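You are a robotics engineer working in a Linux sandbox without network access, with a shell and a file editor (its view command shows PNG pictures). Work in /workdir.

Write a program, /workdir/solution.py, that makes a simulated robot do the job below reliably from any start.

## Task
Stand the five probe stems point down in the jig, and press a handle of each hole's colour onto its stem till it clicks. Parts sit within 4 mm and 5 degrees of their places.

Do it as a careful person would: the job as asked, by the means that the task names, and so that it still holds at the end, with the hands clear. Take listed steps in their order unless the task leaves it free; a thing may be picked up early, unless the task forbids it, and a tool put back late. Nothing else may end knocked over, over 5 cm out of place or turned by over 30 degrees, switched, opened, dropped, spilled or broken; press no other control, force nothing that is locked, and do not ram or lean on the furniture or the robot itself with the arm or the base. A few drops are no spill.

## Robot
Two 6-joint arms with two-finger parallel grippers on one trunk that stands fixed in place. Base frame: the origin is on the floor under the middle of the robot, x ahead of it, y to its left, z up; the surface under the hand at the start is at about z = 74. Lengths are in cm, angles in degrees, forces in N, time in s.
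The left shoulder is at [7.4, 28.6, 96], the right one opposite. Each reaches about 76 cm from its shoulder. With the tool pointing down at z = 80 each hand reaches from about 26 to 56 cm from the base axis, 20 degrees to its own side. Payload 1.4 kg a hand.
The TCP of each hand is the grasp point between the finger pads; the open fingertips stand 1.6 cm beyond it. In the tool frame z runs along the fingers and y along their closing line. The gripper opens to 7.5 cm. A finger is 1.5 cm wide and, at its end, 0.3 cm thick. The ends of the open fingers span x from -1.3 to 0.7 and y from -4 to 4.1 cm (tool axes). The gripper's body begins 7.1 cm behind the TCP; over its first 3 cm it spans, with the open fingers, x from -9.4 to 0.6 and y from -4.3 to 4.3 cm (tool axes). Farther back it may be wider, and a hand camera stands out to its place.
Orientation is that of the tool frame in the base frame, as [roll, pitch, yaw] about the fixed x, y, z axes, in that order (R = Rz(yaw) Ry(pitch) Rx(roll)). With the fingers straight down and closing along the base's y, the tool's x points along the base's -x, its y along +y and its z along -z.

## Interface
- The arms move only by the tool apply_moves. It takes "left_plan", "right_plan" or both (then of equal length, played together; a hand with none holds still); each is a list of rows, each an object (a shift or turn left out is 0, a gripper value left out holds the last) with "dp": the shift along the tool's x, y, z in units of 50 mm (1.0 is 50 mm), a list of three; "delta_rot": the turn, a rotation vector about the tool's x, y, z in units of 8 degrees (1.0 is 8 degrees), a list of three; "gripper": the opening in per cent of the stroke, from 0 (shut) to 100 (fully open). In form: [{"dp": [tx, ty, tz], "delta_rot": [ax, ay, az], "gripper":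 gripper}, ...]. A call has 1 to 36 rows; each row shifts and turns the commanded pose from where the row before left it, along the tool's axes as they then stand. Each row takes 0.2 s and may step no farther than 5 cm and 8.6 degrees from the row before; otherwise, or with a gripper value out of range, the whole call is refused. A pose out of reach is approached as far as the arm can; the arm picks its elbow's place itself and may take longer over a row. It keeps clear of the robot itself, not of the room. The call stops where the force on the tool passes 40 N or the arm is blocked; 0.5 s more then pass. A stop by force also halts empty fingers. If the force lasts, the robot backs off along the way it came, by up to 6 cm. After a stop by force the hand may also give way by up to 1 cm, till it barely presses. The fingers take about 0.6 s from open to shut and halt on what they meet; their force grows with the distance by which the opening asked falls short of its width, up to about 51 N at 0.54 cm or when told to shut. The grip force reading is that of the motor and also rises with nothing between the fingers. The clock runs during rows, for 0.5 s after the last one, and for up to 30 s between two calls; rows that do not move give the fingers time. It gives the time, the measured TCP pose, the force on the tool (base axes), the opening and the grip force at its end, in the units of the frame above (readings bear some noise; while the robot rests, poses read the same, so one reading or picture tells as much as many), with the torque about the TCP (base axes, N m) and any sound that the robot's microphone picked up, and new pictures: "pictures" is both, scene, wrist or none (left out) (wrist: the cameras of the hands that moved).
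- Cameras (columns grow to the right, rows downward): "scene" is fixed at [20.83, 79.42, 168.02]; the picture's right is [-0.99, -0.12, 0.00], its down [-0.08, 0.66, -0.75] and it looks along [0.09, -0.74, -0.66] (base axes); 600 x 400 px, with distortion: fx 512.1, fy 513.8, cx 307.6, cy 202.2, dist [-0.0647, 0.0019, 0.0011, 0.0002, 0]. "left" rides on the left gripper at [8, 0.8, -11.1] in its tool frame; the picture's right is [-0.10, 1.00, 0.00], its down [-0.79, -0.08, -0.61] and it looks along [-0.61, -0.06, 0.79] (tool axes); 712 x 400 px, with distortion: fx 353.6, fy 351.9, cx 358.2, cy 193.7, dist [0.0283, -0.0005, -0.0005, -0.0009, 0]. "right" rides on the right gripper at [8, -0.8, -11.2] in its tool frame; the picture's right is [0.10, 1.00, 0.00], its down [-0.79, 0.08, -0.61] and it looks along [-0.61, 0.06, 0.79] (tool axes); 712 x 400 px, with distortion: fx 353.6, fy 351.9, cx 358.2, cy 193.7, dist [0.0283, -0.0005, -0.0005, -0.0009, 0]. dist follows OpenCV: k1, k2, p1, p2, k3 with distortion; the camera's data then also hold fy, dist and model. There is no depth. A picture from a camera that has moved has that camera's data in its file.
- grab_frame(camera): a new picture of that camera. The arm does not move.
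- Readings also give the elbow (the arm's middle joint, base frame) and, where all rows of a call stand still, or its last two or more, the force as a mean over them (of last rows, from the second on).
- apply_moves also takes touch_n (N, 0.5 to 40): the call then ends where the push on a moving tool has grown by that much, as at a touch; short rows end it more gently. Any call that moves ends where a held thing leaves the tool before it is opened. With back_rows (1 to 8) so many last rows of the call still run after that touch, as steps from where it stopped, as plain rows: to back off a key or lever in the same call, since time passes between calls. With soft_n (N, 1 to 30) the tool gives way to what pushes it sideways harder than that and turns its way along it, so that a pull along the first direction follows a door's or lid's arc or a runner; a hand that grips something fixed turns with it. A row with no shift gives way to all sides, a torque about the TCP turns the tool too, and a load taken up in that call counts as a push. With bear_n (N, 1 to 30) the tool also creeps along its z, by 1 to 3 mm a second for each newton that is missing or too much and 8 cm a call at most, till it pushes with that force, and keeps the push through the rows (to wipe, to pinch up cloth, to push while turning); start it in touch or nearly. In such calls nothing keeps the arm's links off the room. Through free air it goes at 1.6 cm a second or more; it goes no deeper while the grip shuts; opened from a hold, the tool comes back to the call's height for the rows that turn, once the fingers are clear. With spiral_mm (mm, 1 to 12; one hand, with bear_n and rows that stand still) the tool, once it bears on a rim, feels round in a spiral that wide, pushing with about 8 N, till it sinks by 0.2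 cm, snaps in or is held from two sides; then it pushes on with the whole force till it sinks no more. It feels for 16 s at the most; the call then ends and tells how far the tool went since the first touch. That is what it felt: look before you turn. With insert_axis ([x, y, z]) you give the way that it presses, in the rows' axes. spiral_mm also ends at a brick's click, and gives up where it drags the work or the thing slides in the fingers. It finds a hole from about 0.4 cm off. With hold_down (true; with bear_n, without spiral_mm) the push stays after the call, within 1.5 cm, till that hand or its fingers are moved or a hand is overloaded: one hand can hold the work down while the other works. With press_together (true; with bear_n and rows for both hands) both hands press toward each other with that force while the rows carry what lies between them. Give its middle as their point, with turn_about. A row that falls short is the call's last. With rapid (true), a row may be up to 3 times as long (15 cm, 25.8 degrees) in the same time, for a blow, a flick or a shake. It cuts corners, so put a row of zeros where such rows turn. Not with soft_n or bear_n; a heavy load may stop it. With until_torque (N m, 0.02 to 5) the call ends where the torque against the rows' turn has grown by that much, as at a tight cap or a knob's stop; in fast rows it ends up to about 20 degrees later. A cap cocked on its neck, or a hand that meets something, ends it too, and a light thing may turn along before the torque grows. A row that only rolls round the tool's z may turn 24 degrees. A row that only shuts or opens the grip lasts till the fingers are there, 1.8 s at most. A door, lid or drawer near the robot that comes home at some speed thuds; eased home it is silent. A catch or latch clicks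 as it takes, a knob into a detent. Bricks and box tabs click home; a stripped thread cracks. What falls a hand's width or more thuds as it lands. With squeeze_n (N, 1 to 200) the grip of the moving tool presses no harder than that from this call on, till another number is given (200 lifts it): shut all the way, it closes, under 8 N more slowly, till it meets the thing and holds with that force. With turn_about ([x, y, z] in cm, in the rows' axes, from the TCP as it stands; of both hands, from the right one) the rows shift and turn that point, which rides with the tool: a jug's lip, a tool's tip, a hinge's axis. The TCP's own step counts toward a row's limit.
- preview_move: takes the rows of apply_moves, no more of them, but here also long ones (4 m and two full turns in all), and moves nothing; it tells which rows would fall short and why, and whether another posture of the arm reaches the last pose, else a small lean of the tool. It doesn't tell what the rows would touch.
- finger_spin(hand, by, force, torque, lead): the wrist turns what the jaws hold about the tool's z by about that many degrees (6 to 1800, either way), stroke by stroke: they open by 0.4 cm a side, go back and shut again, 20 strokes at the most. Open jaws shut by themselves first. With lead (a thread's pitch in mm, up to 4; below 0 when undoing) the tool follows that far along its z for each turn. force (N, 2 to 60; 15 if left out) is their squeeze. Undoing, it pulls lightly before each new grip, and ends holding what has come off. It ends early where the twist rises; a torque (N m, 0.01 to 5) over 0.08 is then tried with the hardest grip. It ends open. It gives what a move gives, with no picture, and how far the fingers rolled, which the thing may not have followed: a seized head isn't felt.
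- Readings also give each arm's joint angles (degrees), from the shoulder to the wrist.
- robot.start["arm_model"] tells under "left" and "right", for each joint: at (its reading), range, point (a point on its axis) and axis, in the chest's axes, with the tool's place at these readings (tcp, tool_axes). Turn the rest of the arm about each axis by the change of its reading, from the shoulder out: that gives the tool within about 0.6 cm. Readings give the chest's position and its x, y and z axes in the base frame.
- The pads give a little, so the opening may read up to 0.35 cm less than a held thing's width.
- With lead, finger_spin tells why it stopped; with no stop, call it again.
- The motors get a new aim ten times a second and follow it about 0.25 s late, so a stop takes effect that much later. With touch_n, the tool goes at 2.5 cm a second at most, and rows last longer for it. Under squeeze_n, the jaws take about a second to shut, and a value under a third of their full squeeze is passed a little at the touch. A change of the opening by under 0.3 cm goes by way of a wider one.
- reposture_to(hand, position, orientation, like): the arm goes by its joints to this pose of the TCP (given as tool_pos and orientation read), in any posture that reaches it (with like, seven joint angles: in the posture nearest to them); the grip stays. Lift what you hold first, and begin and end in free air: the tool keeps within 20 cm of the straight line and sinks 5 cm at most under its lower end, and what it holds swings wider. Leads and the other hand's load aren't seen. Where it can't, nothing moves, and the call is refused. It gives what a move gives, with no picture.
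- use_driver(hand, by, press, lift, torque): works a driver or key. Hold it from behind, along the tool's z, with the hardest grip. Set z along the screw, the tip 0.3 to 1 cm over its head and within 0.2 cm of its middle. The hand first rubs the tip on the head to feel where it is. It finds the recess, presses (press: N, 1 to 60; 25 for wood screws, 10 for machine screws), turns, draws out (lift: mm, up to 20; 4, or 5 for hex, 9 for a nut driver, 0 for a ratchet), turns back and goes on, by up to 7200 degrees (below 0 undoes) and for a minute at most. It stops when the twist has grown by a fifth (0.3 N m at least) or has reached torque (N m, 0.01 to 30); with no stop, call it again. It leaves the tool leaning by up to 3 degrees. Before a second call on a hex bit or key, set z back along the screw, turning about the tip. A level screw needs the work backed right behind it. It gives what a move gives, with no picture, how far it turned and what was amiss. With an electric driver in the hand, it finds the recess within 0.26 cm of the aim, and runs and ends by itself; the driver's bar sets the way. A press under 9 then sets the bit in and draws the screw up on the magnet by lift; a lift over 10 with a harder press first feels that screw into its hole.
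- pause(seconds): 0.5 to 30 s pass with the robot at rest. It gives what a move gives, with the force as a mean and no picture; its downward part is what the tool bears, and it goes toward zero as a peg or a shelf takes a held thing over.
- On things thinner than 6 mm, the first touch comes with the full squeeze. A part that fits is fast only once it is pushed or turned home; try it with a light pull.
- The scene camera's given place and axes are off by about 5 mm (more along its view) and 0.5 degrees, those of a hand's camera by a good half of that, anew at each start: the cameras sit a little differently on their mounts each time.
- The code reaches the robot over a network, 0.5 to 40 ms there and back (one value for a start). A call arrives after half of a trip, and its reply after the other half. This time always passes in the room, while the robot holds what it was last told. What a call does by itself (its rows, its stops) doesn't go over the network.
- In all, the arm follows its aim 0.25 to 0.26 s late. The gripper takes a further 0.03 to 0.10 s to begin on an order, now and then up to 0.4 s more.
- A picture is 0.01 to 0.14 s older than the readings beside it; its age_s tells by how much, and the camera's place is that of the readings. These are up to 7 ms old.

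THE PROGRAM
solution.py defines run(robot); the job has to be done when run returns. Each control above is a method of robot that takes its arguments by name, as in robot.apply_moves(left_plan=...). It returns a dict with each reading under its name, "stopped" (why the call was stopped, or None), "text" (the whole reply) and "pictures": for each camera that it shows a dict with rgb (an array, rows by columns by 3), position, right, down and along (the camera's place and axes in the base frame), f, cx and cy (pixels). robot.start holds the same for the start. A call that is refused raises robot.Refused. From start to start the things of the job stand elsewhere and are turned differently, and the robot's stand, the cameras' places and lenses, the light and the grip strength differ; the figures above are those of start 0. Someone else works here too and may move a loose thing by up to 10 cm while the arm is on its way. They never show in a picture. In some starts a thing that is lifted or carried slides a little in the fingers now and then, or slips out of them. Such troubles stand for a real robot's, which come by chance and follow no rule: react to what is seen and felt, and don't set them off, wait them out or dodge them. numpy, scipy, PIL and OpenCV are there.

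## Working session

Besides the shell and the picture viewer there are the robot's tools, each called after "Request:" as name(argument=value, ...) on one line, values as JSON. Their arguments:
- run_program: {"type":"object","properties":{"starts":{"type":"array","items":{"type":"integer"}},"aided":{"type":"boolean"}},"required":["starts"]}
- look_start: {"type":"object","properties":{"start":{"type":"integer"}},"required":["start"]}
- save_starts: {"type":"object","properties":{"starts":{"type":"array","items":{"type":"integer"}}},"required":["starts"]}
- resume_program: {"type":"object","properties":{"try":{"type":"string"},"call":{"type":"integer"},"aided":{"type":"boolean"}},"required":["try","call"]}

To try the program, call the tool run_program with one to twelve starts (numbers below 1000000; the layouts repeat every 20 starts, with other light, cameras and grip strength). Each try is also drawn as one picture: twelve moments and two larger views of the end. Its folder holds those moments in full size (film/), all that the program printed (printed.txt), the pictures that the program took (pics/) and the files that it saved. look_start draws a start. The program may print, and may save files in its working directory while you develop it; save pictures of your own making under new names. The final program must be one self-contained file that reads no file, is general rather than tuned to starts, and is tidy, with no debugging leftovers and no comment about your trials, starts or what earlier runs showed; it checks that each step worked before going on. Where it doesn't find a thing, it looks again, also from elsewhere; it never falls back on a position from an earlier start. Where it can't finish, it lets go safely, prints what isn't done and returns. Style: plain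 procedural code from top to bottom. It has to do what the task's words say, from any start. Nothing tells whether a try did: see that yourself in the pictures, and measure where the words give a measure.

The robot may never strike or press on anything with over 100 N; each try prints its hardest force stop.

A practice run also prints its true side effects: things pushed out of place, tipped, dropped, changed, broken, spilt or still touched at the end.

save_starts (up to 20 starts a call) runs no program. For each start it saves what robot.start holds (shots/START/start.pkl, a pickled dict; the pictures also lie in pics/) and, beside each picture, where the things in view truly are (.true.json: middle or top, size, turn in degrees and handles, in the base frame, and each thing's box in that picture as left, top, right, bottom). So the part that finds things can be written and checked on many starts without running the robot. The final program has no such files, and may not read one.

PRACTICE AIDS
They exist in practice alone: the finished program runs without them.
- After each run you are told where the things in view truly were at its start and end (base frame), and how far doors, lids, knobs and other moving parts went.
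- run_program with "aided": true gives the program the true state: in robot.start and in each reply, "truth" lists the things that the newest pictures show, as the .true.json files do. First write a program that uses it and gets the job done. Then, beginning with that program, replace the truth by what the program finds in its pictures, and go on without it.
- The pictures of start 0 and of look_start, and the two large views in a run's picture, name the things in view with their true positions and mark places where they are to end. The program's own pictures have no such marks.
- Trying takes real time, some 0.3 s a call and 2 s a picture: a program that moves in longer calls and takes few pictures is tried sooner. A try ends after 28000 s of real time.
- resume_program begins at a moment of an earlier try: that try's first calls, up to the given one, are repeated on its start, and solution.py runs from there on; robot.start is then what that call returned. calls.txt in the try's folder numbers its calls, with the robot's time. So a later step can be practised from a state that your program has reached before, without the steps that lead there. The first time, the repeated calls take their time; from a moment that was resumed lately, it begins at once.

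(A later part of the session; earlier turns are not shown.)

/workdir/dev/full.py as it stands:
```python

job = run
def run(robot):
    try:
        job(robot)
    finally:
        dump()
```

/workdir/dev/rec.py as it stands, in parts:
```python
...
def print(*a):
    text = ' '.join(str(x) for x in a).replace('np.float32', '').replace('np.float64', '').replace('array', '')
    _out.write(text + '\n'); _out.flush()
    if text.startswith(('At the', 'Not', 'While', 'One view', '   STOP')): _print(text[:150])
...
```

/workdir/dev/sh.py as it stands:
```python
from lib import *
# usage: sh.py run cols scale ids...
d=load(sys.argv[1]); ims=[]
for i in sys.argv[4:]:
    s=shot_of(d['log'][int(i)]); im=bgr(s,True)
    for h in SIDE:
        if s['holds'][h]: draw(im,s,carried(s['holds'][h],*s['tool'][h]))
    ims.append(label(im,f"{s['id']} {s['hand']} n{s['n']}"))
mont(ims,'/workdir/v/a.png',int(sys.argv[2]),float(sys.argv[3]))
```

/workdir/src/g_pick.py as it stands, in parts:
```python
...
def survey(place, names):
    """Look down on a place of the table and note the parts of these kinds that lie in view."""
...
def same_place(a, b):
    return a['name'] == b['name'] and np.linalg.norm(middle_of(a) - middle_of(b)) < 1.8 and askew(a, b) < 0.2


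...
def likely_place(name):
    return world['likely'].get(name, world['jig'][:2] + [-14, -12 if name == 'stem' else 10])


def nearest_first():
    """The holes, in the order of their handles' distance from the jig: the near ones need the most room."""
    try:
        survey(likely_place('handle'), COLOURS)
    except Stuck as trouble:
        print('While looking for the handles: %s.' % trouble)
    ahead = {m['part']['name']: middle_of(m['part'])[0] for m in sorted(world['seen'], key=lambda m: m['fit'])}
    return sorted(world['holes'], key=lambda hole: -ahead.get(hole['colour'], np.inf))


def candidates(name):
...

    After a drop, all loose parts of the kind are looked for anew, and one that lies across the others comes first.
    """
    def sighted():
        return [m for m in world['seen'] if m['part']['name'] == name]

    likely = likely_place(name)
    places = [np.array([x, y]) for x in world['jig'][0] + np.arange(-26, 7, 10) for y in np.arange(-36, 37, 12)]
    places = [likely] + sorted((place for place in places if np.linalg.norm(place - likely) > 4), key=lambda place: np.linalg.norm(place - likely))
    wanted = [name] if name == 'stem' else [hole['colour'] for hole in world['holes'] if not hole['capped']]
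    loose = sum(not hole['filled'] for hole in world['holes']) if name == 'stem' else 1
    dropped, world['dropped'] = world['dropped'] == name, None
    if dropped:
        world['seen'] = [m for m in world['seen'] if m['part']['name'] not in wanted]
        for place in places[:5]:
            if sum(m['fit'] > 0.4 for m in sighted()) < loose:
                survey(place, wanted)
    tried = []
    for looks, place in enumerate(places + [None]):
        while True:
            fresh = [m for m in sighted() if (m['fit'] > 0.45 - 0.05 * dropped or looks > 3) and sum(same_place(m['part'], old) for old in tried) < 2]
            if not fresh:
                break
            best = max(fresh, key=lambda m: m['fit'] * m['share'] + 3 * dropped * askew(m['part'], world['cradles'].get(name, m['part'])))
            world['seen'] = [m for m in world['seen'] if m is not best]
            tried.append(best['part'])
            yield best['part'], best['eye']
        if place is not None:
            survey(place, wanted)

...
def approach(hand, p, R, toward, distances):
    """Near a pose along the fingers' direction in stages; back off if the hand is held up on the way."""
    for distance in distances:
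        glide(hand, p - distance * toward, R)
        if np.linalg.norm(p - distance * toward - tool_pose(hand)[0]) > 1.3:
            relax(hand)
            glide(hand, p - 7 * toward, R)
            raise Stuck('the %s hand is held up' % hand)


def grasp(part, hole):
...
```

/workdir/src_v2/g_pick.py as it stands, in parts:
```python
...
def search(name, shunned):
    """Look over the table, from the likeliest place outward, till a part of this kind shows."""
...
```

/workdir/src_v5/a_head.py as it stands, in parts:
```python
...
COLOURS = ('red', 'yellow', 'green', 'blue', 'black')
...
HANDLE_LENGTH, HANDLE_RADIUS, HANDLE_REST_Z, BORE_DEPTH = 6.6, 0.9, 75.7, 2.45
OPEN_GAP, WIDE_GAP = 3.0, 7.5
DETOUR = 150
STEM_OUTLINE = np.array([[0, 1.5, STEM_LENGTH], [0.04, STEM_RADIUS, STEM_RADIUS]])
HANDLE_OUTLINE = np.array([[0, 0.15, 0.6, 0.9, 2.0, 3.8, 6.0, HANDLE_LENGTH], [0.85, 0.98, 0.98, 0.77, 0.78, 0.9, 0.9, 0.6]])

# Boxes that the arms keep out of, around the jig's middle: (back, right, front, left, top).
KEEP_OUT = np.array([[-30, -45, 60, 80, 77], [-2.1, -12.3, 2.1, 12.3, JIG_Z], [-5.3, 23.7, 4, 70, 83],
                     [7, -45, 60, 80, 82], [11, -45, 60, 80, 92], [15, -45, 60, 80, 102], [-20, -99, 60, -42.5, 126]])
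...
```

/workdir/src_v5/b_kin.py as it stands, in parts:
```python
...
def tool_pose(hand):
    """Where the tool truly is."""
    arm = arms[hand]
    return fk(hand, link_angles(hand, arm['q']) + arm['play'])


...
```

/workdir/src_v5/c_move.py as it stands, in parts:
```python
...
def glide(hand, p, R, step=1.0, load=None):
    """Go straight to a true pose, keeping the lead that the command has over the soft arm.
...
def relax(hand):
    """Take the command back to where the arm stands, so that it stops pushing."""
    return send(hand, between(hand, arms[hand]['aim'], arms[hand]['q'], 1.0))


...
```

```bash
cd /workdir && grep -vE "^ +push|watch|measure|shut|down|low " runs/032_start48/log.txt | cut -c1-300 | head -50; cd dev; python3 sh.py 032_start48 2 1 44 51 24 47
```

```text
== stem black n 56 t 96.3
   survey 25 right [37.56 -5.33] stem [(([33.47,  0.01]), 'f0.62 s1.00 e0.33'), (([29.86,  0.12]), 'f0.62 s1.00 e0.33'), (([32.2 , 15.59]), 'f0.44 s0.92 e0.15'), (([34.19, -4.71]), 'f0.23 s0.92 e0.13')]
   grip ((5.3906661814235255), ('right', 10, (0.0), 0)) 131 room 9.6
   examine 27 right [33.53 -0.14 76.75] [-0.03  1.    0.01] [['f0.60 s0.36 e0.00', 'f0.61 s0.83 e0.40'], ['f0.60 s0.37 e0.00', 'f0.64 s0.52 e0.00'], ['f0.59 s0.35 e0.00', 'f0.61 s0.82 e0.39'], ['f0.59 s0.36 e0.00', 'f0.64 s0.50 e0.00']]
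   grip ((5.3906661814235255), ('right', 10, (0.0), 0)) 131 room 9.6
   lifted 29 [10.48  0.07  2.01] [-0.99 -0.   -0.17] ['f0.56 s0.13 e0.00']
   PUSHED stem nudge [0. 0. 0.] deep 3.87 False
   shows 33 stem black f0.73 s0.79 e0.26 off -0.43
== stem blue n 98 t 161.6
   grip ((4.717268116715772), ('right', 20, (-6.0), 0)) 143 room 6.5
   examine 35 right [29.87 -0.06 76.96] [-0.03  1.   -0.01] [['f0.70 s0.33 e0.00', 'f0.60 s0.91 e0.39'], ['f0.70 s0.33 e-0.00', 'f0.63 s0.59 e0.02'], ['f0.68 s0.32 e0.00', 'f0.59 s0.91 e0.38'], ['f0.68 s0.33 e0.00', 'f0.61 s0.54 e0.00']]
   grip ((4.81574494582506), ('right', 20, (-6.0), 0)) 143 room 6.5
   lifted 37 [8.68 0.07 3.47] [-0.94 -0.   -0.34] ['f0.50 s0.14 e0.00']
   PUSHED stem nudge [0. 0. 0.] deep 3.86 False
   shows 41 stem blue f0.73 s0.79 e0.22 off -0.32
== stem green n 138 t 224.7
   survey 42 left [29.89  0.15] stem []
   survey 43 left [25.56  0.  ] stem []
   survey 44 left [35.56  0.  ] stem [(([47.06,  3.11]), 'f0.44 s0.83 e0.22'), (([33.7,  6.4]), 'f0.31 s1.00 e0.16'), (([34.15, -6.54]), 'f0.17 s1.00 e0.20')]
   survey 45 left [25.56 12.  ] stem [(([33.19, 18.13]), 'f0.14 s1.00 e0.25')]
   grip ((46.961925509800906), ('left', 20, (24.0), 0)) 50 room 0.1
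   examine 47 left [49.18  4.67 74.59] [ 0.06 -1.   -0.05] [['f0.52 s0.33 e0.00', 'f0.37 s0.92 e0.15'], ['f0.49 s0.33 e0.00', 'f0.41 s0.57 e0.00'], ['f0.61 s0.36 e0.00', 'f0.39 s0.89 e0.02'], ['f0.61 s0.36 e0.00', 'f0.55 s0.54 e0.00']]
   unreachable [47.06  3.11 76.6 ] [ 0.03 -1.    0.  ]
   survey 48 right [ 25.56 -12.  ] stem []
   survey 49 left [35.56 12.  ] stem []
   survey 50 right [ 35.56 -12.  ] stem []
   survey 51 right [45.56  0.  ] stem [(([36.95, -0.2 ]), 'f0.60 s1.00 e0.26'), (([40.54,  0.31]), 'f0.59 s1.00 e0.26'), (([44.13,  0.08]), 'f0.59 s0.77 e0.36'), (([47.33,  3.04]), 'f0.44 s0.88 e0.15'), (([33.82,  4.82]), 'f0.34 s0.76 e0.12')]
   grip ((7.25), ('right', 20, (-12.0), 0)) 121 room 8.3
   examine 53 right [36.83 -0.06 76.67] [-0.02  1.   -0.02] [['f0.63 s0.34 e0.00', 'f0.57 s0.93 e0.35'], ['f0.63 s0.35 e0.00', 'f0.59 s0.59 e0.01'], ['f0.62 s0.34 e0.00', 'f0.58 s0.92 e0.37'], ['f0.63 s0.34 e0.00', 'f0.59 s0.57 e0.00']]
   grip ((7.25), ('right', 20, (-12.0), 0)) 121 room 8.2
   lifted 55 [8.95 0.04 3.59] [-0.94 -0.   -0.33] ['f0.52 s0.14 e0.00']
   PUSHED stem nudge [0. 0. 0.] deep 4.02 False
   shows 59 stem green f0.73 s0.78 e0.30 off -0.50
   grip ((10.25), ('right', 20, (-18.0), 0)) 106 room 6.6
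   examine 61 right [40.54  0.35 76.69] [-0.02  1.   -0.02] [['f0.63 s0.32 e0.00', 'f0.58 s0.93 e0.36'], ['f0.63 s0.33 e0.03', 'f0.59 s0.59 e-0.00'], ['f0.63 s0.32 e0.00', 'f0.57 s0.92 e0.37'], ['f0.63 s0.32 e0.01', 'f0.59 s0.57 e0.00']]
   grip ((10.25), ('right', 20, (-18.0), 0)) 105 room 6.5
   lifted 63 [8.64 0.06 3.48] [-0.94 -0.   -0.34] ['f0.49 s0.14 e0.00']
   PUSHED stem nudge [0. 0. 0.] deep 4.10 False
== stem red n 244 t 417.1
   grip ((12.118999304528366), ('right', 10, (-12.0), 0)) 85 room 3.0
   examine 69 right [44.19  0.35 76.35] [-0.03  1.   -0.01] [['f0.67 s0.32 e0.00', 'f0.58 s0.86 e0.39'], ['f0.67 s0.33 e0.00', 'f0.60 s0.55 e0.00'], ['f0.66 s0.32 e0.00', 'f0.58 s0.85 e0.40'], ['f0.66 s0.33 e0.00', 'f0.60 s0.51 e0.00']]
   grip ((12.215296485318435), ('right', 10, (-12.0), 0)) 83 room 3.0
   lifted 71 [10.77  0.02  2.23] [-0.99 -0.   -0.16] ['f0.58 s0.13 e0.00']
   PUSHED stem nudge [0. 0. 0.] deep 4.62 False
   shows 75 stem red f0.73 s0.79 e0.19 off -0.33
   survey 76 left [37.56 16.67] red []
   survey 76 left [37.56 16.67] green []
   survey 76 left [37.56 16.67] blue [(([27.51, 21.39]), 'f0.93 s0.52 e0.85')]
   survey 76 left [37.56 16.67] black [(([34.79, 21.39]), 'f0.66 s1.00 e0.75')]
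== blue blue n 289 t 489.7
```

View /workdir/v/a.png

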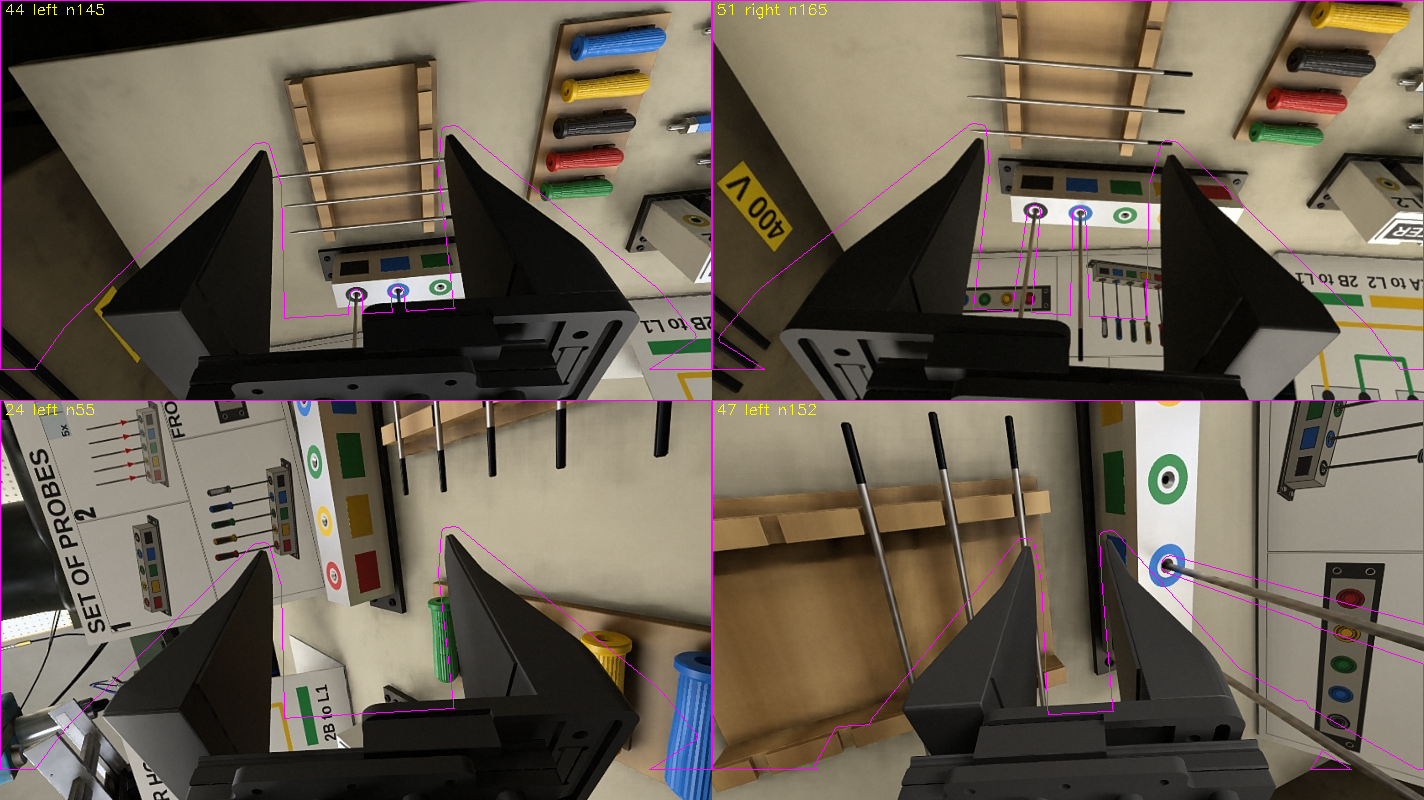

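```bash
cd /workdir && python3 - <<'E'
import glob,re,ast,numpy as np
rows=[]
for f in sorted(glob.glob('runs/02[789]*/log.txt')+glob.glob('runs/03*/log.txt')):
    L=open(f).read().split('\n'); name=None
    for i,l in enumerate(L):
        if l.startswith('=='): name=l.split()[1]
        if l.startswith('   examine') and '[[' in l:
            ms=ast.literal_eval(l[l.index('[['):])
            P=lambda s:[float(x[1:]) for x in s.split()]
            ms=[[P(s) for s in m] for m in ms]
            sc=np.array([sum(a[0]*a[1] for a in m) for m in ms])/np.array([1,1.15,1.1,1.25][:len(ms)])
            b=ms[int(np.argmax(sc))]
            nxt=[x for x in L[i+1:i+9]]
            ok=False
            for x in nxt:
                if 'lifted' in x: ok=True;break
                if 'examine' in x or 'survey' in x or x.startswith('=='): break
            mid=re.search(r'\[(.*?)\]',l).group(1)
            rows.append((f.split('/')[1],name=='stem',ok,b,mid))
for stem in (True,False):
    R=[r for r in rows if r[1]==stem and r[2] and r[3]]
    A=np.array([[r[3][-1][0],r[3][-1][1],r[3][-1][2],max(m[2] for m in r[3])] for r in R])
    print('stem' if stem else 'handle',len(R)); print(np.percentile(A,[0,1,3,10,50,100],axis=0).round(2))
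    for r in sorted(R,key=lambda r:max(m[2] for m in r[3]))[:5]: print('  low',r)
    for r in rows:
        if r[1]==stem and not r[2]: print('  not lifted',r[0],r[3],r[4])
E
for r in runs/032*; do echo -n "$(grep 'survey.* stem' $r/log.txt | wc -l)/$(grep 'survey' $r/log.txt | grep -v stem | awk '{print $2}' | sort -u | wc -l) "; done
```

```text
stem 233
[[0.31 0.6  0.01 0.01]
 [0.35 0.7  0.14 0.14]
 [0.39 0.8  0.3  0.3 ]
 [0.51 0.84 0.32 0.32]
 [0.57 0.94 0.36 0.36]
 [0.66 0.99 0.42 0.42]]
  low ('030_start16', True, True, [[0.56, 0.38, 0.0], [0.38, 0.83, 0.01]], ' 39.28 -10.45  76.82')
  low ('030_start12', True, True, [[0.53, 0.27, 0.0], [0.44, 0.94, 0.08]], '42.78 -7.55 74.87')
  low ('030_start16', True, True, [[0.64, 0.39, 0.0], [0.38, 0.94, 0.14]], '43.42 -6.75 76.57')
  low ('030_start12', True, True, [[0.44, 0.27, 0.0], [0.34, 0.92, 0.15]], '43.08  0.13 74.41')
  low ('030_start12', True, True, [[0.43, 0.26, 0.0], [0.31, 0.94, 0.18]], '42.7  -0.56 74.11')
  not lifted 027_start38 [[0.44, 0.25, 0.0], [0.24, 0.81, -0.01]] 37.86 -2.91 75.45
  not lifted 028_start0 [[0.65, 0.36, 0.0], [0.59, 0.96, 0.34]]  26.16 -22.09  77.13
  not lifted 028_start0 [[0.65, 0.38, 0.0], [0.55, 0.93, 0.36]]  36.46 -22.38  76.84
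  not lifted 028_start0 [[0.65, 0.36, 0.0], [0.6, 0.96, 0.34]]  25.8  -22.12  77.16
  not lifted 028_start1 [[0.67, 0.4, 0.0], [0.59, 0.93, 0.37]]  34.88 -25.19  76.36
  not lifted 028_start1 [[0.69, 0.4, 0.0], [0.6, 0.96, 0.38]]  41.6  -23.14  76.6 
  not lifted 028_start11 [[0.69, 0.39, 0.0], [0.61, 0.95, 0.37]]  37.   -13.98  76.4 
  not lifted 028_start11 [[0.65, 0.38, 0.0], [0.58, 0.94, 0.36]]  43.02 -10.57  76.42
  not lifted 028_start17 [[0.68, 0.4, 0.0], [0.59, 0.94, 0.33]]  35.43 -32.34  76.53
  not lifted 028_start17 [[0.63, 0.39, 0.0], [0.57, 0.96, 0.36]]  41.88 -29.81  76.6 
  not lifted 028_start4 [[0.7, 0.37, 0.0], [0.56, 0.93, 0.37]]  34.23 -18.83  76.54
  not lifted 028_start4 [[0.66, 0.38, 0.0], [0.53, 0.94, 0.35]]  44.72 -20.62  76.4 
  not lifted 028_start4 [[0.68, 0.36, 0.0], [0.57, 0.93, 0.35]]  43.88 -20.68  76.62
  not lifted 028_start8 [[0.62, 0.35, 0.0], [0.57, 0.94, 0.35]] 36.99 -0.26 76.81
  not lifted 028_start8 [[0.64, 0.35, 0.0], [0.55, 0.87, 0.34]] 44.11  0.24 76.49
  not lifted 029_start15 [[0.41, 0.52, -0.01], [0.39, 0.64, 0.0]] 37.49 31.86 74.38
  not lifted 029_start15 [[0.5, 0.32, 0.0], [0.37, 0.99, 0.11]] 42.2  28.29 73.74
  not lifted 029_start2 [] 32.25 -8.39 76.6 
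  not lifted 029_start2 [[0.57, 0.36, 0.0], [0.33, 0.92, 0.12]] 47.81 -2.31 75.52
  not lifted 029_start2 [[0.51, 0.34, 0.0], [0.37, 0.98, 0.12]] 45.32 27.56 73.57
  not lifted 029_start2 [] 32.36 -8.29 76.6 
  not lifted 029_start2 [] 32.74 -8.1  76.6 
  not lifted 029_start2 [] 32.45 -8.3  76.6 
  not lifted 029_start2 [] 32.67 -8.16 76.6 
  not lifted 029_start2 [] 32.42 -8.37 76.6 
  not lifted 029_start2 [] 32.66 -8.13 76.6 
  not lifted 029_start2 [] 32.44 -8.35 76.6 
  not lifted 029_start2 [] 32.64 -8.14 76.6 
  not lifted 029_start2 [] 32.42 -8.35 76.6 
  not lifted 029_start2 [[0.54, 0.53, 0.0], [0.54, 0.7, -0.03]] 48.77 -6.39 74.53
  not lifted 029_start2 [] 33.18 -8.23 76.6 
  not lifted 029_start2 [[0.52, 0.36, 0.0], [0.36, 0.93, 0.14]] 47.77 -2.26 75.7 
  not lifted 029_start2 [] 32.77 -8.47 76.6 
  not lifted 029_start2 [[0.59, 0.35, 0.0], [0.33, 0.91, 0.13]] 47.73 -2.33 75.79
  not lifted 029_start2 [] 33.19 -8.29 76.6 
  not lifted 029_start2 [] 32.82 -8.51 76.6 
  not lifted 029_start2 [[0.6, 0.35, 0.0], [0.35, 0.9, 0.14]] 47.55 -2.54 76.08
  not lifted 029_start2 [[0.51, 0.34, 0.0], [0.37, 0.94, 0.16]] 47.44 -7.96 75.81
  not lifted 029_start2 [] 33.15 -8.3  76.6 
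  not lifted 029_start2 [] 32.81 -8.48 76.6 
  not lifted 029_start2 [[0.46, 0.41, 0.12], [0.34, 0.73, 0.12]] 48.83 -2.41 74.22
  not lifted 029_start2 [[0.54, 0.34, 0.0], [0.35, 0.92, 0.14]] 47.71 -2.45 75.82
  not lifted 029_start2 [] 33.21 -8.32 76.6 
  not lifted 029_start2 [] 32.92 -8.5  76.6 
  not lifted 029_start2 [[0.49, 0.33, 0.0], [0.37, 0.99, 0.1]] 45.28 27.89 73.67
  not lifted 029_start2 [] 33.14 -8.33 76.6 
  not lifted 029_start3 []  40.02 -45.5   76.6 
  not lifted 030_start0 [[0.38, 0.37, 0.0], [0.37, 0.96, 0.34]]  32.89 -18.8   77.14
  not lifted 030_start0 [[0.49, 0.41, 0.0], [0.49, 0.88, 0.35]]  40.27 -16.68  73.75
  not lifted 030_start0 [[0.5, 0.3, 0.0], [0.46, 0.97, 0.28]]  41.77 -16.71  73.52
  not lifted 030_start0 [[0.7, 0.36, 0.0], [0.65, 0.83, 0.36]]  25.83 -21.53  77.36
  not lifted 030_start0 [[0.73, 0.36, 0.0], [0.62, 0.95, 0.34]]  26.11 -22.02  77.15
  not lifted 030_start0 [[0.62, 0.7, 0.31], [0.61, 0.72, 0.33]]  25.85 -22.12  77.22
  not lifted 030_start0 [[0.66, 0.37, 0.0], [0.63, 0.94, 0.37]]  29.04 -18.17  77.07
  not lifted 030_start0 [[0.64, 0.35, 0.0], [0.57, 0.85, 0.36]]  29.02 -18.27  77.19
  not lifted 030_start0 [[0.52, 0.33, 0.01], [0.38, 0.72, 0.14]]  45.27 -13.76  74.25
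  not lifted 030_start0 [[0.43, 0.37, 0.0], [0.48, 0.89, 0.35]]  31.64 -18.14  77.03
  not lifted 030_start0 [[0.48, 0.37, 0.0], [0.48, 0.94, 0.36]]  31.62 -18.04  76.91
  not lifted 030_start0 [[0.66, 0.37, 0.0], [0.52, 0.96, 0.36]]  32.08 -17.39  77.19
  not lifted 030_start12 [[0.69, 0.34, 0.0], [0.59, 0.93, 0.34]]  28.86 -13.41  76.72
  not lifted 030_start12 [[0.47, 0.27, 0.0], [0.31, 0.81, 0.14]] 40.74 -0.94 75.55
  not lifted 030_start12 [[0.41, 0.26, 0.0], [0.32, 0.95, 0.2]] 42.87 -0.48 73.79
  not lifted 030_start12 [[0.36, 0.23, 0.0], [0.33, 0.84, 0.13]] 42.88 -0.14 74.25
  not lifted 030_start12 [[0.42, 0.58, 0.01], [0.26, 0.73, 0.03]] 42.93 -1.05 74.53
  not lifted 030_start14 [[0.66, 0.34, 0.0], [0.6, 0.93, 0.38]]  39.51 -13.08  76.58
  not lifted 030_start14 [[0.66, 0.34, 0.0], [0.56, 0.93, 0.36]]  36.21 -12.31  76.88
  not lifted 030_start14 [[0.23, 0.6, 0.03]]  43.56 -37.01  74.3 
  not lifted 030_start14 [[0.29, 0.58, 0.3], [0.31, 0.7, 0.4]]  36.59 -12.56  76.98
  not lifted 030_start14 [[0.3, 0.69, 0.31], [0.28, 0.7, 0.3]]  36.57 -12.4   76.84
  not lifted 030_start14 [[0.26, 0.39, -0.0]] 29.72  5.91 76.64
  not lifted 030_start14 [[0.38, 0.37, 0.0], [0.29, 0.97, 0.25]]  36.15 -11.38  75.26
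  not lifted 030_start14 [[0.38, 0.37, 0.0], [0.3, 0.97, 0.22]]  36.16 -11.12  74.93
  not lifted 030_start16 [[0.66, 0.39, 0.0], [0.49, 0.94, 0.31]] 44.89 -6.81 76.47
  not lifted 030_start16 [[0.57, 0.71, 0.32], [0.52, 0.73, 0.36]]  34.16 -12.01  76.46
  not lifted 030_start16 [[0.3, 0.64, 0.33], [0.31, 0.66, 0.39]]  37.17 -12.09  76.62
  not lifted 030_start16 [[0.3, 0.63, 0.21], [0.25, 0.64, 0.14]] 43.54 -6.47 76.84
  not lifted 030_start16 [] 35.58 -4.49 76.6 
  not lifted 030_start16 [[0.3, 0.66, 0.41], [0.31, 0.65, 0.4]]  37.66 -12.46  76.75
  not lifted 030_start16 [[0.29, 0.63, 0.21], [0.24, 0.65, 0.13]] 43.6  -6.26 76.07
  not lifted 030_start16 [[0.5, 0.4, -0.0], [0.46, 0.85, 0.31]]  38.04 -12.59  76.9 
  not lifted 030_start16 [[0.47, 0.67, 0.37], [0.43, 0.66, 0.38]]  38.84 -12.36  76.67
  not lifted 030_start16 [[0.26, 0.25, 0.0]] 34.44  3.61 74.16
  not lifted 030_start16 [[0.23, 0.58, -0.0]] 33.07 -6.91 76.62
  not lifted 030_start16 [[0.72, 0.39, 0.0], [0.49, 0.88, 0.08]] 45.55 -0.53 76.08
  not lifted 030_start16 [[0.52, 0.68, 0.35], [0.49, 0.73, 0.41]]  38.8  -12.58  76.87
  not lifted 030_start16 [[0.54, 0.66, 0.04], [0.47, 0.89, 0.22]]  39.08 -10.3   73.11
  not lifted 030_start16 [[0.48, 0.68, 0.3], [0.59, 0.3, 0.07]] 46.84 -0.73 75.86
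  not lifted 030_start7 [[0.57, 0.36, 0.0], [0.35, 1.0, 0.1]]  50.99 -12.09  72.13
  not lifted 030_start7 [[0.57, 0.36, 0.0], [0.32, 0.98, -0.02]]  50.75 -12.4   72.68
  not lifted 031_start10 [[0.72, 0.34, 0.0], [0.57, 0.93, 0.35]]  31.01 -24.73  76.41
  not lifted 031_start10 [[0.32, 0.25, 0.0]] 34.78 -6.49 74.25
  not lifted 031_start10 [[0.7, 0.37, 0.0], [0.58, 0.93, 0.37]]  34.6  -24.5   76.48
  not lifted 031_start10 [[0.63, 0.36, 0.0], [0.55, 0.93, 0.36]]  38.14 -24.28  76.47
  not lifted 031_start10 [[0.7, 0.36, 0.0], [0.59, 0.92, 0.36]]  37.68 -24.42  76.76
  not lifted 031_start10 [[0.66, 0.38, 0.0], [0.56, 0.92, 0.37]]  45.34 -23.08  76.32
  not lifted 031_start14 [[0.68, 0.35, 0.0], [0.62, 0.93, 0.36]]  30.21 -18.26  76.67
  not lifted 031_start14 [[0.25, 0.57, -0.0]] 28.04  5.91 73.8 
  not lifted 031_start14 [[0.63, 0.35, 0.0], [0.58, 0.92, 0.36]]  26.77 -20.17  76.9 
  not lifted 031_start14 [] 28.41  4.43 76.6 
  not lifted 031_start14 [[0.62, 0.36, 0.0], [0.6, 0.95, 0.34]]  33.1  -16.61  76.27
  not lifted 031_start14 [[0.61, 0.36, 0.0], [0.59, 0.94, 0.32]]  35.99 -14.78  76.58
  not lifted 031_start14 [[0.7, 0.37, 0.0], [0.61, 0.94, 0.36]]  39.3  -13.18  76.51
  not lifted 031_start18 [[0.69, 0.35, 0.0], [0.57, 0.93, 0.38]] 32.89 -7.51 76.74
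  not lifted 031_start18 [[0.61, 0.34, 0.0], [0.55, 0.94, 0.37]] 43.46 -7.6  76.49
  not lifted 031_start19 [[0.68, 0.4, 0.0], [0.58, 0.93, 0.37]]  37.77 -30.72  76.73
  not lifted 031_start19 [[0.63, 0.4, 0.0], [0.6, 0.92, 0.33]]  37.28 -30.69  76.9 
  not lifted 031_start19 [[0.69, 0.37, 0.0], [0.6, 0.93, 0.35]]  30.54 -31.8   76.6 
  not lifted 031_start19 [[0.66, 0.4, 0.0], [0.59, 0.94, 0.36]]  44.26 -28.75  76.33
  not lifted 031_start3 [[0.67, 0.4, 0.0], [0.59, 0.96, 0.36]]  34.51 -18.26  76.22
  not lifted 031_start3 [[0.72, 0.4, 0.0], [0.6, 0.96, 0.35]]  30.92 -18.79  76.52
  not lifted 031_start3 [[0.62, 0.39, 0.0], [0.57, 0.94, 0.37]]  38.07 -18.06  76.48
  not lifted 031_start6 [[0.7, 0.36, 0.0], [0.59, 0.94, 0.36]]  28.85 -19.84  76.87
  not lifted 031_start6 [[0.63, 0.36, 0.0], [0.58, 0.93, 0.41]]  36.03 -20.07  76.66
  not lifted 031_start6 [[0.6, 0.36, 0.0], [0.56, 0.94, 0.37]]  39.44 -19.59  76.55
  not lifted 031_start6 [[0.58, 0.37, 0.0], [0.59, 0.85, 0.38]]  39.03 -19.64  76.77
  not lifted 031_start6 [[0.64, 0.35, 0.0], [0.58, 0.93, 0.37]]  38.44 -19.83  76.79
  not lifted 032_start45 [[0.44, 0.52, 0.03]]  38.6  -37.91  75.08
  not lifted 032_start48 [[0.61, 0.36, 0.0], [0.39, 0.89, 0.02]] 49.18  4.67 74.59
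handle 143
[[0.49 0.74 0.29 0.32]
 [0.49 0.81 0.33 0.36]
 [0.51 0.84 0.38 0.39]
 [0.59 0.97 0.41 0.43]
 [0.83 1.   0.68 0.71]
 [0.95 1.   0.91 0.91]]
  low ('032_start44', False, True, [[0.55, 1.0, 0.32], [0.58, 1.0, 0.31]], '43.48  5.66 76.15')
  low ('032_start47', False, True, [[0.75, 1.0, 0.33], [0.74, 1.0, 0.36]], '46.35 -1.41 76.38')
  low ('027_start34', False, True, [[0.68, 1.0, 0.33], [0.69, 1.0, 0.37]], '38.09 10.23 76.67')
  low ('027_start30', False, True, [[0.78, 1.0, 0.39], [0.82, 1.0, 0.39]], '44.61 -3.23 75.82')
  low ('028_start17', False, True, [[0.75, 1.0, 0.38], [0.76, 1.0, 0.39]], '40.32 -4.56 76.01')
  not lifted 027_start29 [[0.79, 0.74, 0.83], [0.8, 1.0, 0.88]] 34.6   8.23 75.63
  not lifted 027_start38 [[0.85, 0.4, 0.79], [0.95, 1.0, 0.86]] 43.11 13.77 75.26
  not lifted 027_start38 [[0.29, 0.81, 0.32], [0.64, 1.0, 0.71]] 40.09 12.85 75.27
  not lifted 028_start0 [[0.44, 1.0, 0.5], [0.6, 1.0, 0.51]] 32.49  3.82 75.82
  not lifted 028_start0 [[0.67, 1.0, 0.46], [0.81, 1.0, 0.64]] 29.36  2.44 76.17
  not lifted 028_start0 [[0.87, 1.0, 0.6], [0.88, 1.0, 0.61]] 26.3   1.45 76.11
  not lifted 028_start1 [[0.9, 1.0, 0.73], [0.92, 1.0, 0.78]] 40.44  3.35 75.36
  not lifted 028_start1 [[0.75, 1.0, 0.49], [0.83, 1.0, 0.57]] 36.88  3.79 75.54
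  not lifted 028_start11 [[0.9, 0.7, 0.8], [0.92, 1.0, 0.89]] 45.17 14.98 75.14
  not lifted 028_start11 [[0.88, 0.79, 0.77], [0.89, 1.0, 0.68]] 41.81 14.49 75.6 
  not lifted 028_start11 [[0.58, 0.79, 0.54], [0.66, 1.0, 0.61]] 38.26 14.3  75.57
  not lifted 028_start11 [[0.83, 0.76, 0.84], [0.8, 1.0, 0.89]] 34.94 14.14 75.65
  not lifted 028_start17 [[0.76, 1.0, 0.38], [0.8, 1.0, 0.39]] 44.93 -2.93 76.17
  not lifted 028_start17 [[0.66, 1.0, 0.34], [0.73, 1.0, 0.33]] 41.45 -2.66 76.  
  not lifted 028_start17 [[0.5, 1.0, 0.49], [0.62, 1.0, 0.52]] 38.11 -2.57 76.05
  not lifted 028_start4 [[0.59, 0.77, 0.48], [0.66, 1.0, 0.66]] 39.57  7.21 75.48
  not lifted 028_start4 [[0.67, 1.0, 0.37], [0.71, 1.0, 0.36]] 43.02  6.42 76.19
  not lifted 028_start4 [[0.84, 0.9, 0.86], [0.86, 1.0, 0.86]] 36.18  7.25 75.62
  not lifted 028_start4 [[0.84, 1.0, 0.57], [0.87, 1.0, 0.6]] 33.02  7.28 75.91
  not lifted 028_start8 [[0.89, 0.81, 0.81], [0.9, 1.0, 0.7]] 38.84 21.05 75.77
  not lifted 028_start8 [[0.53, 0.74, 0.45], [0.68, 1.0, 0.56]] 35.49 20.66 75.75
  not lifted 029_start9 [[0.65, 0.97, 0.47], [0.68, 1.0, 0.46]] 37.9   7.06 75.65
  not lifted 032_start41 [[0.88, 1.0, 0.67], [0.91, 1.0, 0.69]] 40.4   3.37 75.47
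  not lifted 032_start41 [[0.81, 1.0, 0.44], [0.83, 1.0, 0.43]] 40.4   3.07 75.78
2/1 1/3 2/4 5/5 2/3 3/1 2/1 2/5 9/4 5/1 
```

```bash
cd /workdir && python3 - <<'E'
import glob,re,numpy as np
from collections import Counter
for kind in ('stem','black','other'):
    c=Counter()
    for f in sorted(glob.glob('runs/027*/log.txt')+glob.glob('runs/032*/log.txt')):
        for l in open(f):
            if l.startswith('   survey'):
                nm=re.search(r'\] (\w+) \[',l).group(1)
                if (nm if nm in('stem','black') else 'other')!=kind: continue
                for a,b,e in re.findall(r"f(\d\.\d+) s(\d\.\d+) e(-?\d\.\d+)",l):
                    if float(b)>0.6 and float(a)>0.25 and float(e)>0.18: c[round(float(a)*50)/50]+=1
    print(kind,sorted(c.items()))
E
grep -B8 -A3 "38.6  -37.91" runs/032_start45/log.txt | grep -E "survey|examine" | cut -c1-260
```

```text
stem [(0.34, 1), (0.36, 1), (0.4, 2), (0.44, 7), (0.46, 1), (0.48, 12), (0.5, 4), (0.52, 14), (0.54, 2), (0.56, 16), (0.58, 9), (0.6, 19), (0.62, 2)]
black [(0.28, 3), (0.32, 2), (0.36, 4), (0.38, 1), (0.4, 4), (0.42, 3), (0.44, 3), (0.46, 2), (0.48, 2), (0.5, 3), (0.52, 5), (0.56, 4), (0.6, 2), (0.64, 4), (0.66, 1)]
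other [(0.26, 3), (0.28, 5), (0.3, 2), (0.32, 10), (0.34, 5), (0.36, 3), (0.4, 4), (0.44, 6), (0.56, 1), (0.6, 2), (0.62, 2), (0.64, 6), (0.66, 2), (0.68, 7), (0.72, 14), (0.74, 8), (0.76, 16), (0.78, 6), (0.8, 8), (0.82, 2), (0.84, 11), (0.86, 1), (0.88, 12), (0.9, 2), (0.92, 8), (0.94, 1)]
   examine 45 right [ 38.6  -37.91  75.08] [1.   0.02 0.05] [['f0.37 s0.33 e0.01'], ['f0.42 s0.48 e0.11'], ['f0.37 s0.35 e0.02'], ['f0.44 s0.52 e0.03']]
   examine 47 right [ 31.4  -12.29  77.04] [ 0.06  1.   -0.01] [['f0.60 s0.36 e0.00', 'f0.56 s0.93 e0.37'], ['f0.60 s0.36 e0.00', 'f0.58 s0.59 e0.00'], ['f0.60 s0.35 e0.00', 'f0.55 s0.92 e0.34'], ['f0.60 s0.35 e0.00', 'f0.57 s0.56 e0.00']]
```

```bash
cd /workdir && python3 - <<'E'
p='src/g_pick.py'; s=open(p).read()
def rep(old,new):
    global s
    assert s.count(old)==1, old
    s=s.replace(old,new)
rep("""    places = [likely] + sorted((place for place in places if np.linalg.norm(place - likely) > 4), key=lambda place: np.linalg.norm(place - likely))
""","""    places = [likely, likely + BEYOND] + sorted(places, key=lambda place: np.linalg.norm(place - likely))[1:]
""")
rep("""        for place in places[:5]:""","""        for place in places[:6]:""")
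rep("""            fresh = [m for m in sighted() if (m['fit'] > 0.45 - 0.05 * dropped or looks > 3) and sum(same_place(m['part'], old) for old in tried) < 2]
""","""            least = 0 if looks > (7 if name == 'stem' else 4) else 0.4 if dropped else 0.45
            fresh = [m for m in sighted() if m['fit'] > least and sum(same_place(m['part'], old) for old in tried) < 2]
""")
rep("""        survey(likely_place('handle'), COLOURS)
""","""        survey(likely_place('handle'), COLOURS)
        survey(likely_place('handle') + BEYOND, COLOURS)
""")
rep("""    for distance in distances:
        glide(hand, p - distance * toward, R)
        if np.linalg.norm(p - distance * toward - tool_pose(hand)[0]) > 1.3:
            relax(hand)
""","""    for distance in distances:
        for _ in range(2 if distance > 3 else 1):
            glide(hand, p - distance * toward, R)
            if np.linalg.norm(p - distance * toward - tool_pose(hand)[0]) < 1.3:
                break
        else:
            relax(hand)
""")
open(p,'w').write(s)
p='src/a_head.py'; s=open(p).read()
rep("""OPEN_GAP, WIDE_GAP = 3.0, 7.5
DETOUR = 150
""","")
rep("""
# Boxes that the arms keep""","""
# The fingers' opening to grasp and to look; the cost of a grip that only turns a part round;
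# the step from a place of the table to the one that the fingers hide from the camera.
OPEN_GAP, WIDE_GAP, DETOUR, BEYOND = 3.0, 7.5, 150, np.array([9.0, 0.0])

# Boxes that the arms keep""")
open(p,'w').write(s)
E
./build.sh dev/full.py; sed -n 28,46p src/a_head.py
```

```text
CAL_SPREAD = np.array([1.5, 1, 1, 2, 2, 2.5] + [0.3, 0.3, 0.4, 0.6] + [0.3] * 6)

# The parts.
TABLE_Z, JIG_Z, HOLE_PITCH, HOLE_DEPTH, RING_RADII = 74.0, 79.4, 4.8, 4.45, (0.72, 1.28)
STEM_LENGTH, STEM_RADIUS, TANG_LENGTH, STEM_REST_Z = 19.9, 0.2, 2.1, 76.6
HANDLE_LENGTH, HANDLE_RADIUS, HANDLE_REST_Z, BORE_DEPTH = 6.6, 0.9, 75.7, 2.45
STEM_OUTLINE = np.array([[0, 1.5, STEM_LENGTH], [0.04, STEM_RADIUS, STEM_RADIUS]])
HANDLE_OUTLINE = np.array([[0, 0.15, 0.6, 0.9, 2.0, 3.8, 6.0, HANDLE_LENGTH], [0.85, 0.98, 0.98, 0.77, 0.78, 0.9, 0.9, 0.6]])

# The fingers' opening to grasp and to look; the cost of a grip that only turns a part round;
# the step from a place of the table to the one that the fingers hide from the camera.
OPEN_GAP, WIDE_GAP, DETOUR, BEYOND = 3.0, 7.5, 150, np.array([9.0, 0.0])

# Boxes that the arms keep out of, around the jig's middle: (back, right, front, left, top).
KEEP_OUT = np.array([[-30, -45, 60, 80, 77], [-2.1, -12.3, 2.1, 12.3, JIG_Z], [-5.3, 23.7, 4, 70, 83],
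                     [7, -45, 60, 80, 82], [11, -45, 60, 80, 92], [15, -45, 60, 80, 102], [-20, -99, 60, -42.5, 126]])
BODY = np.array([-40, -99, 15, 99, 85])

arms = {}
```

```bash
cd /workdir && sed -i 's/key=lambda place: np.linalg.norm(place - likely))\[1:\]/key=lambda place: np.linalg.norm(place - likely))/' src/g_pick.py && grep -n "likely + BEYOND" src/g_pick.py && ./build.sh dev/full.py
```

```text
136:    places = [likely, likely + BEYOND] + sorted(places, key=lambda place: np.linalg.norm(place - likely))
```

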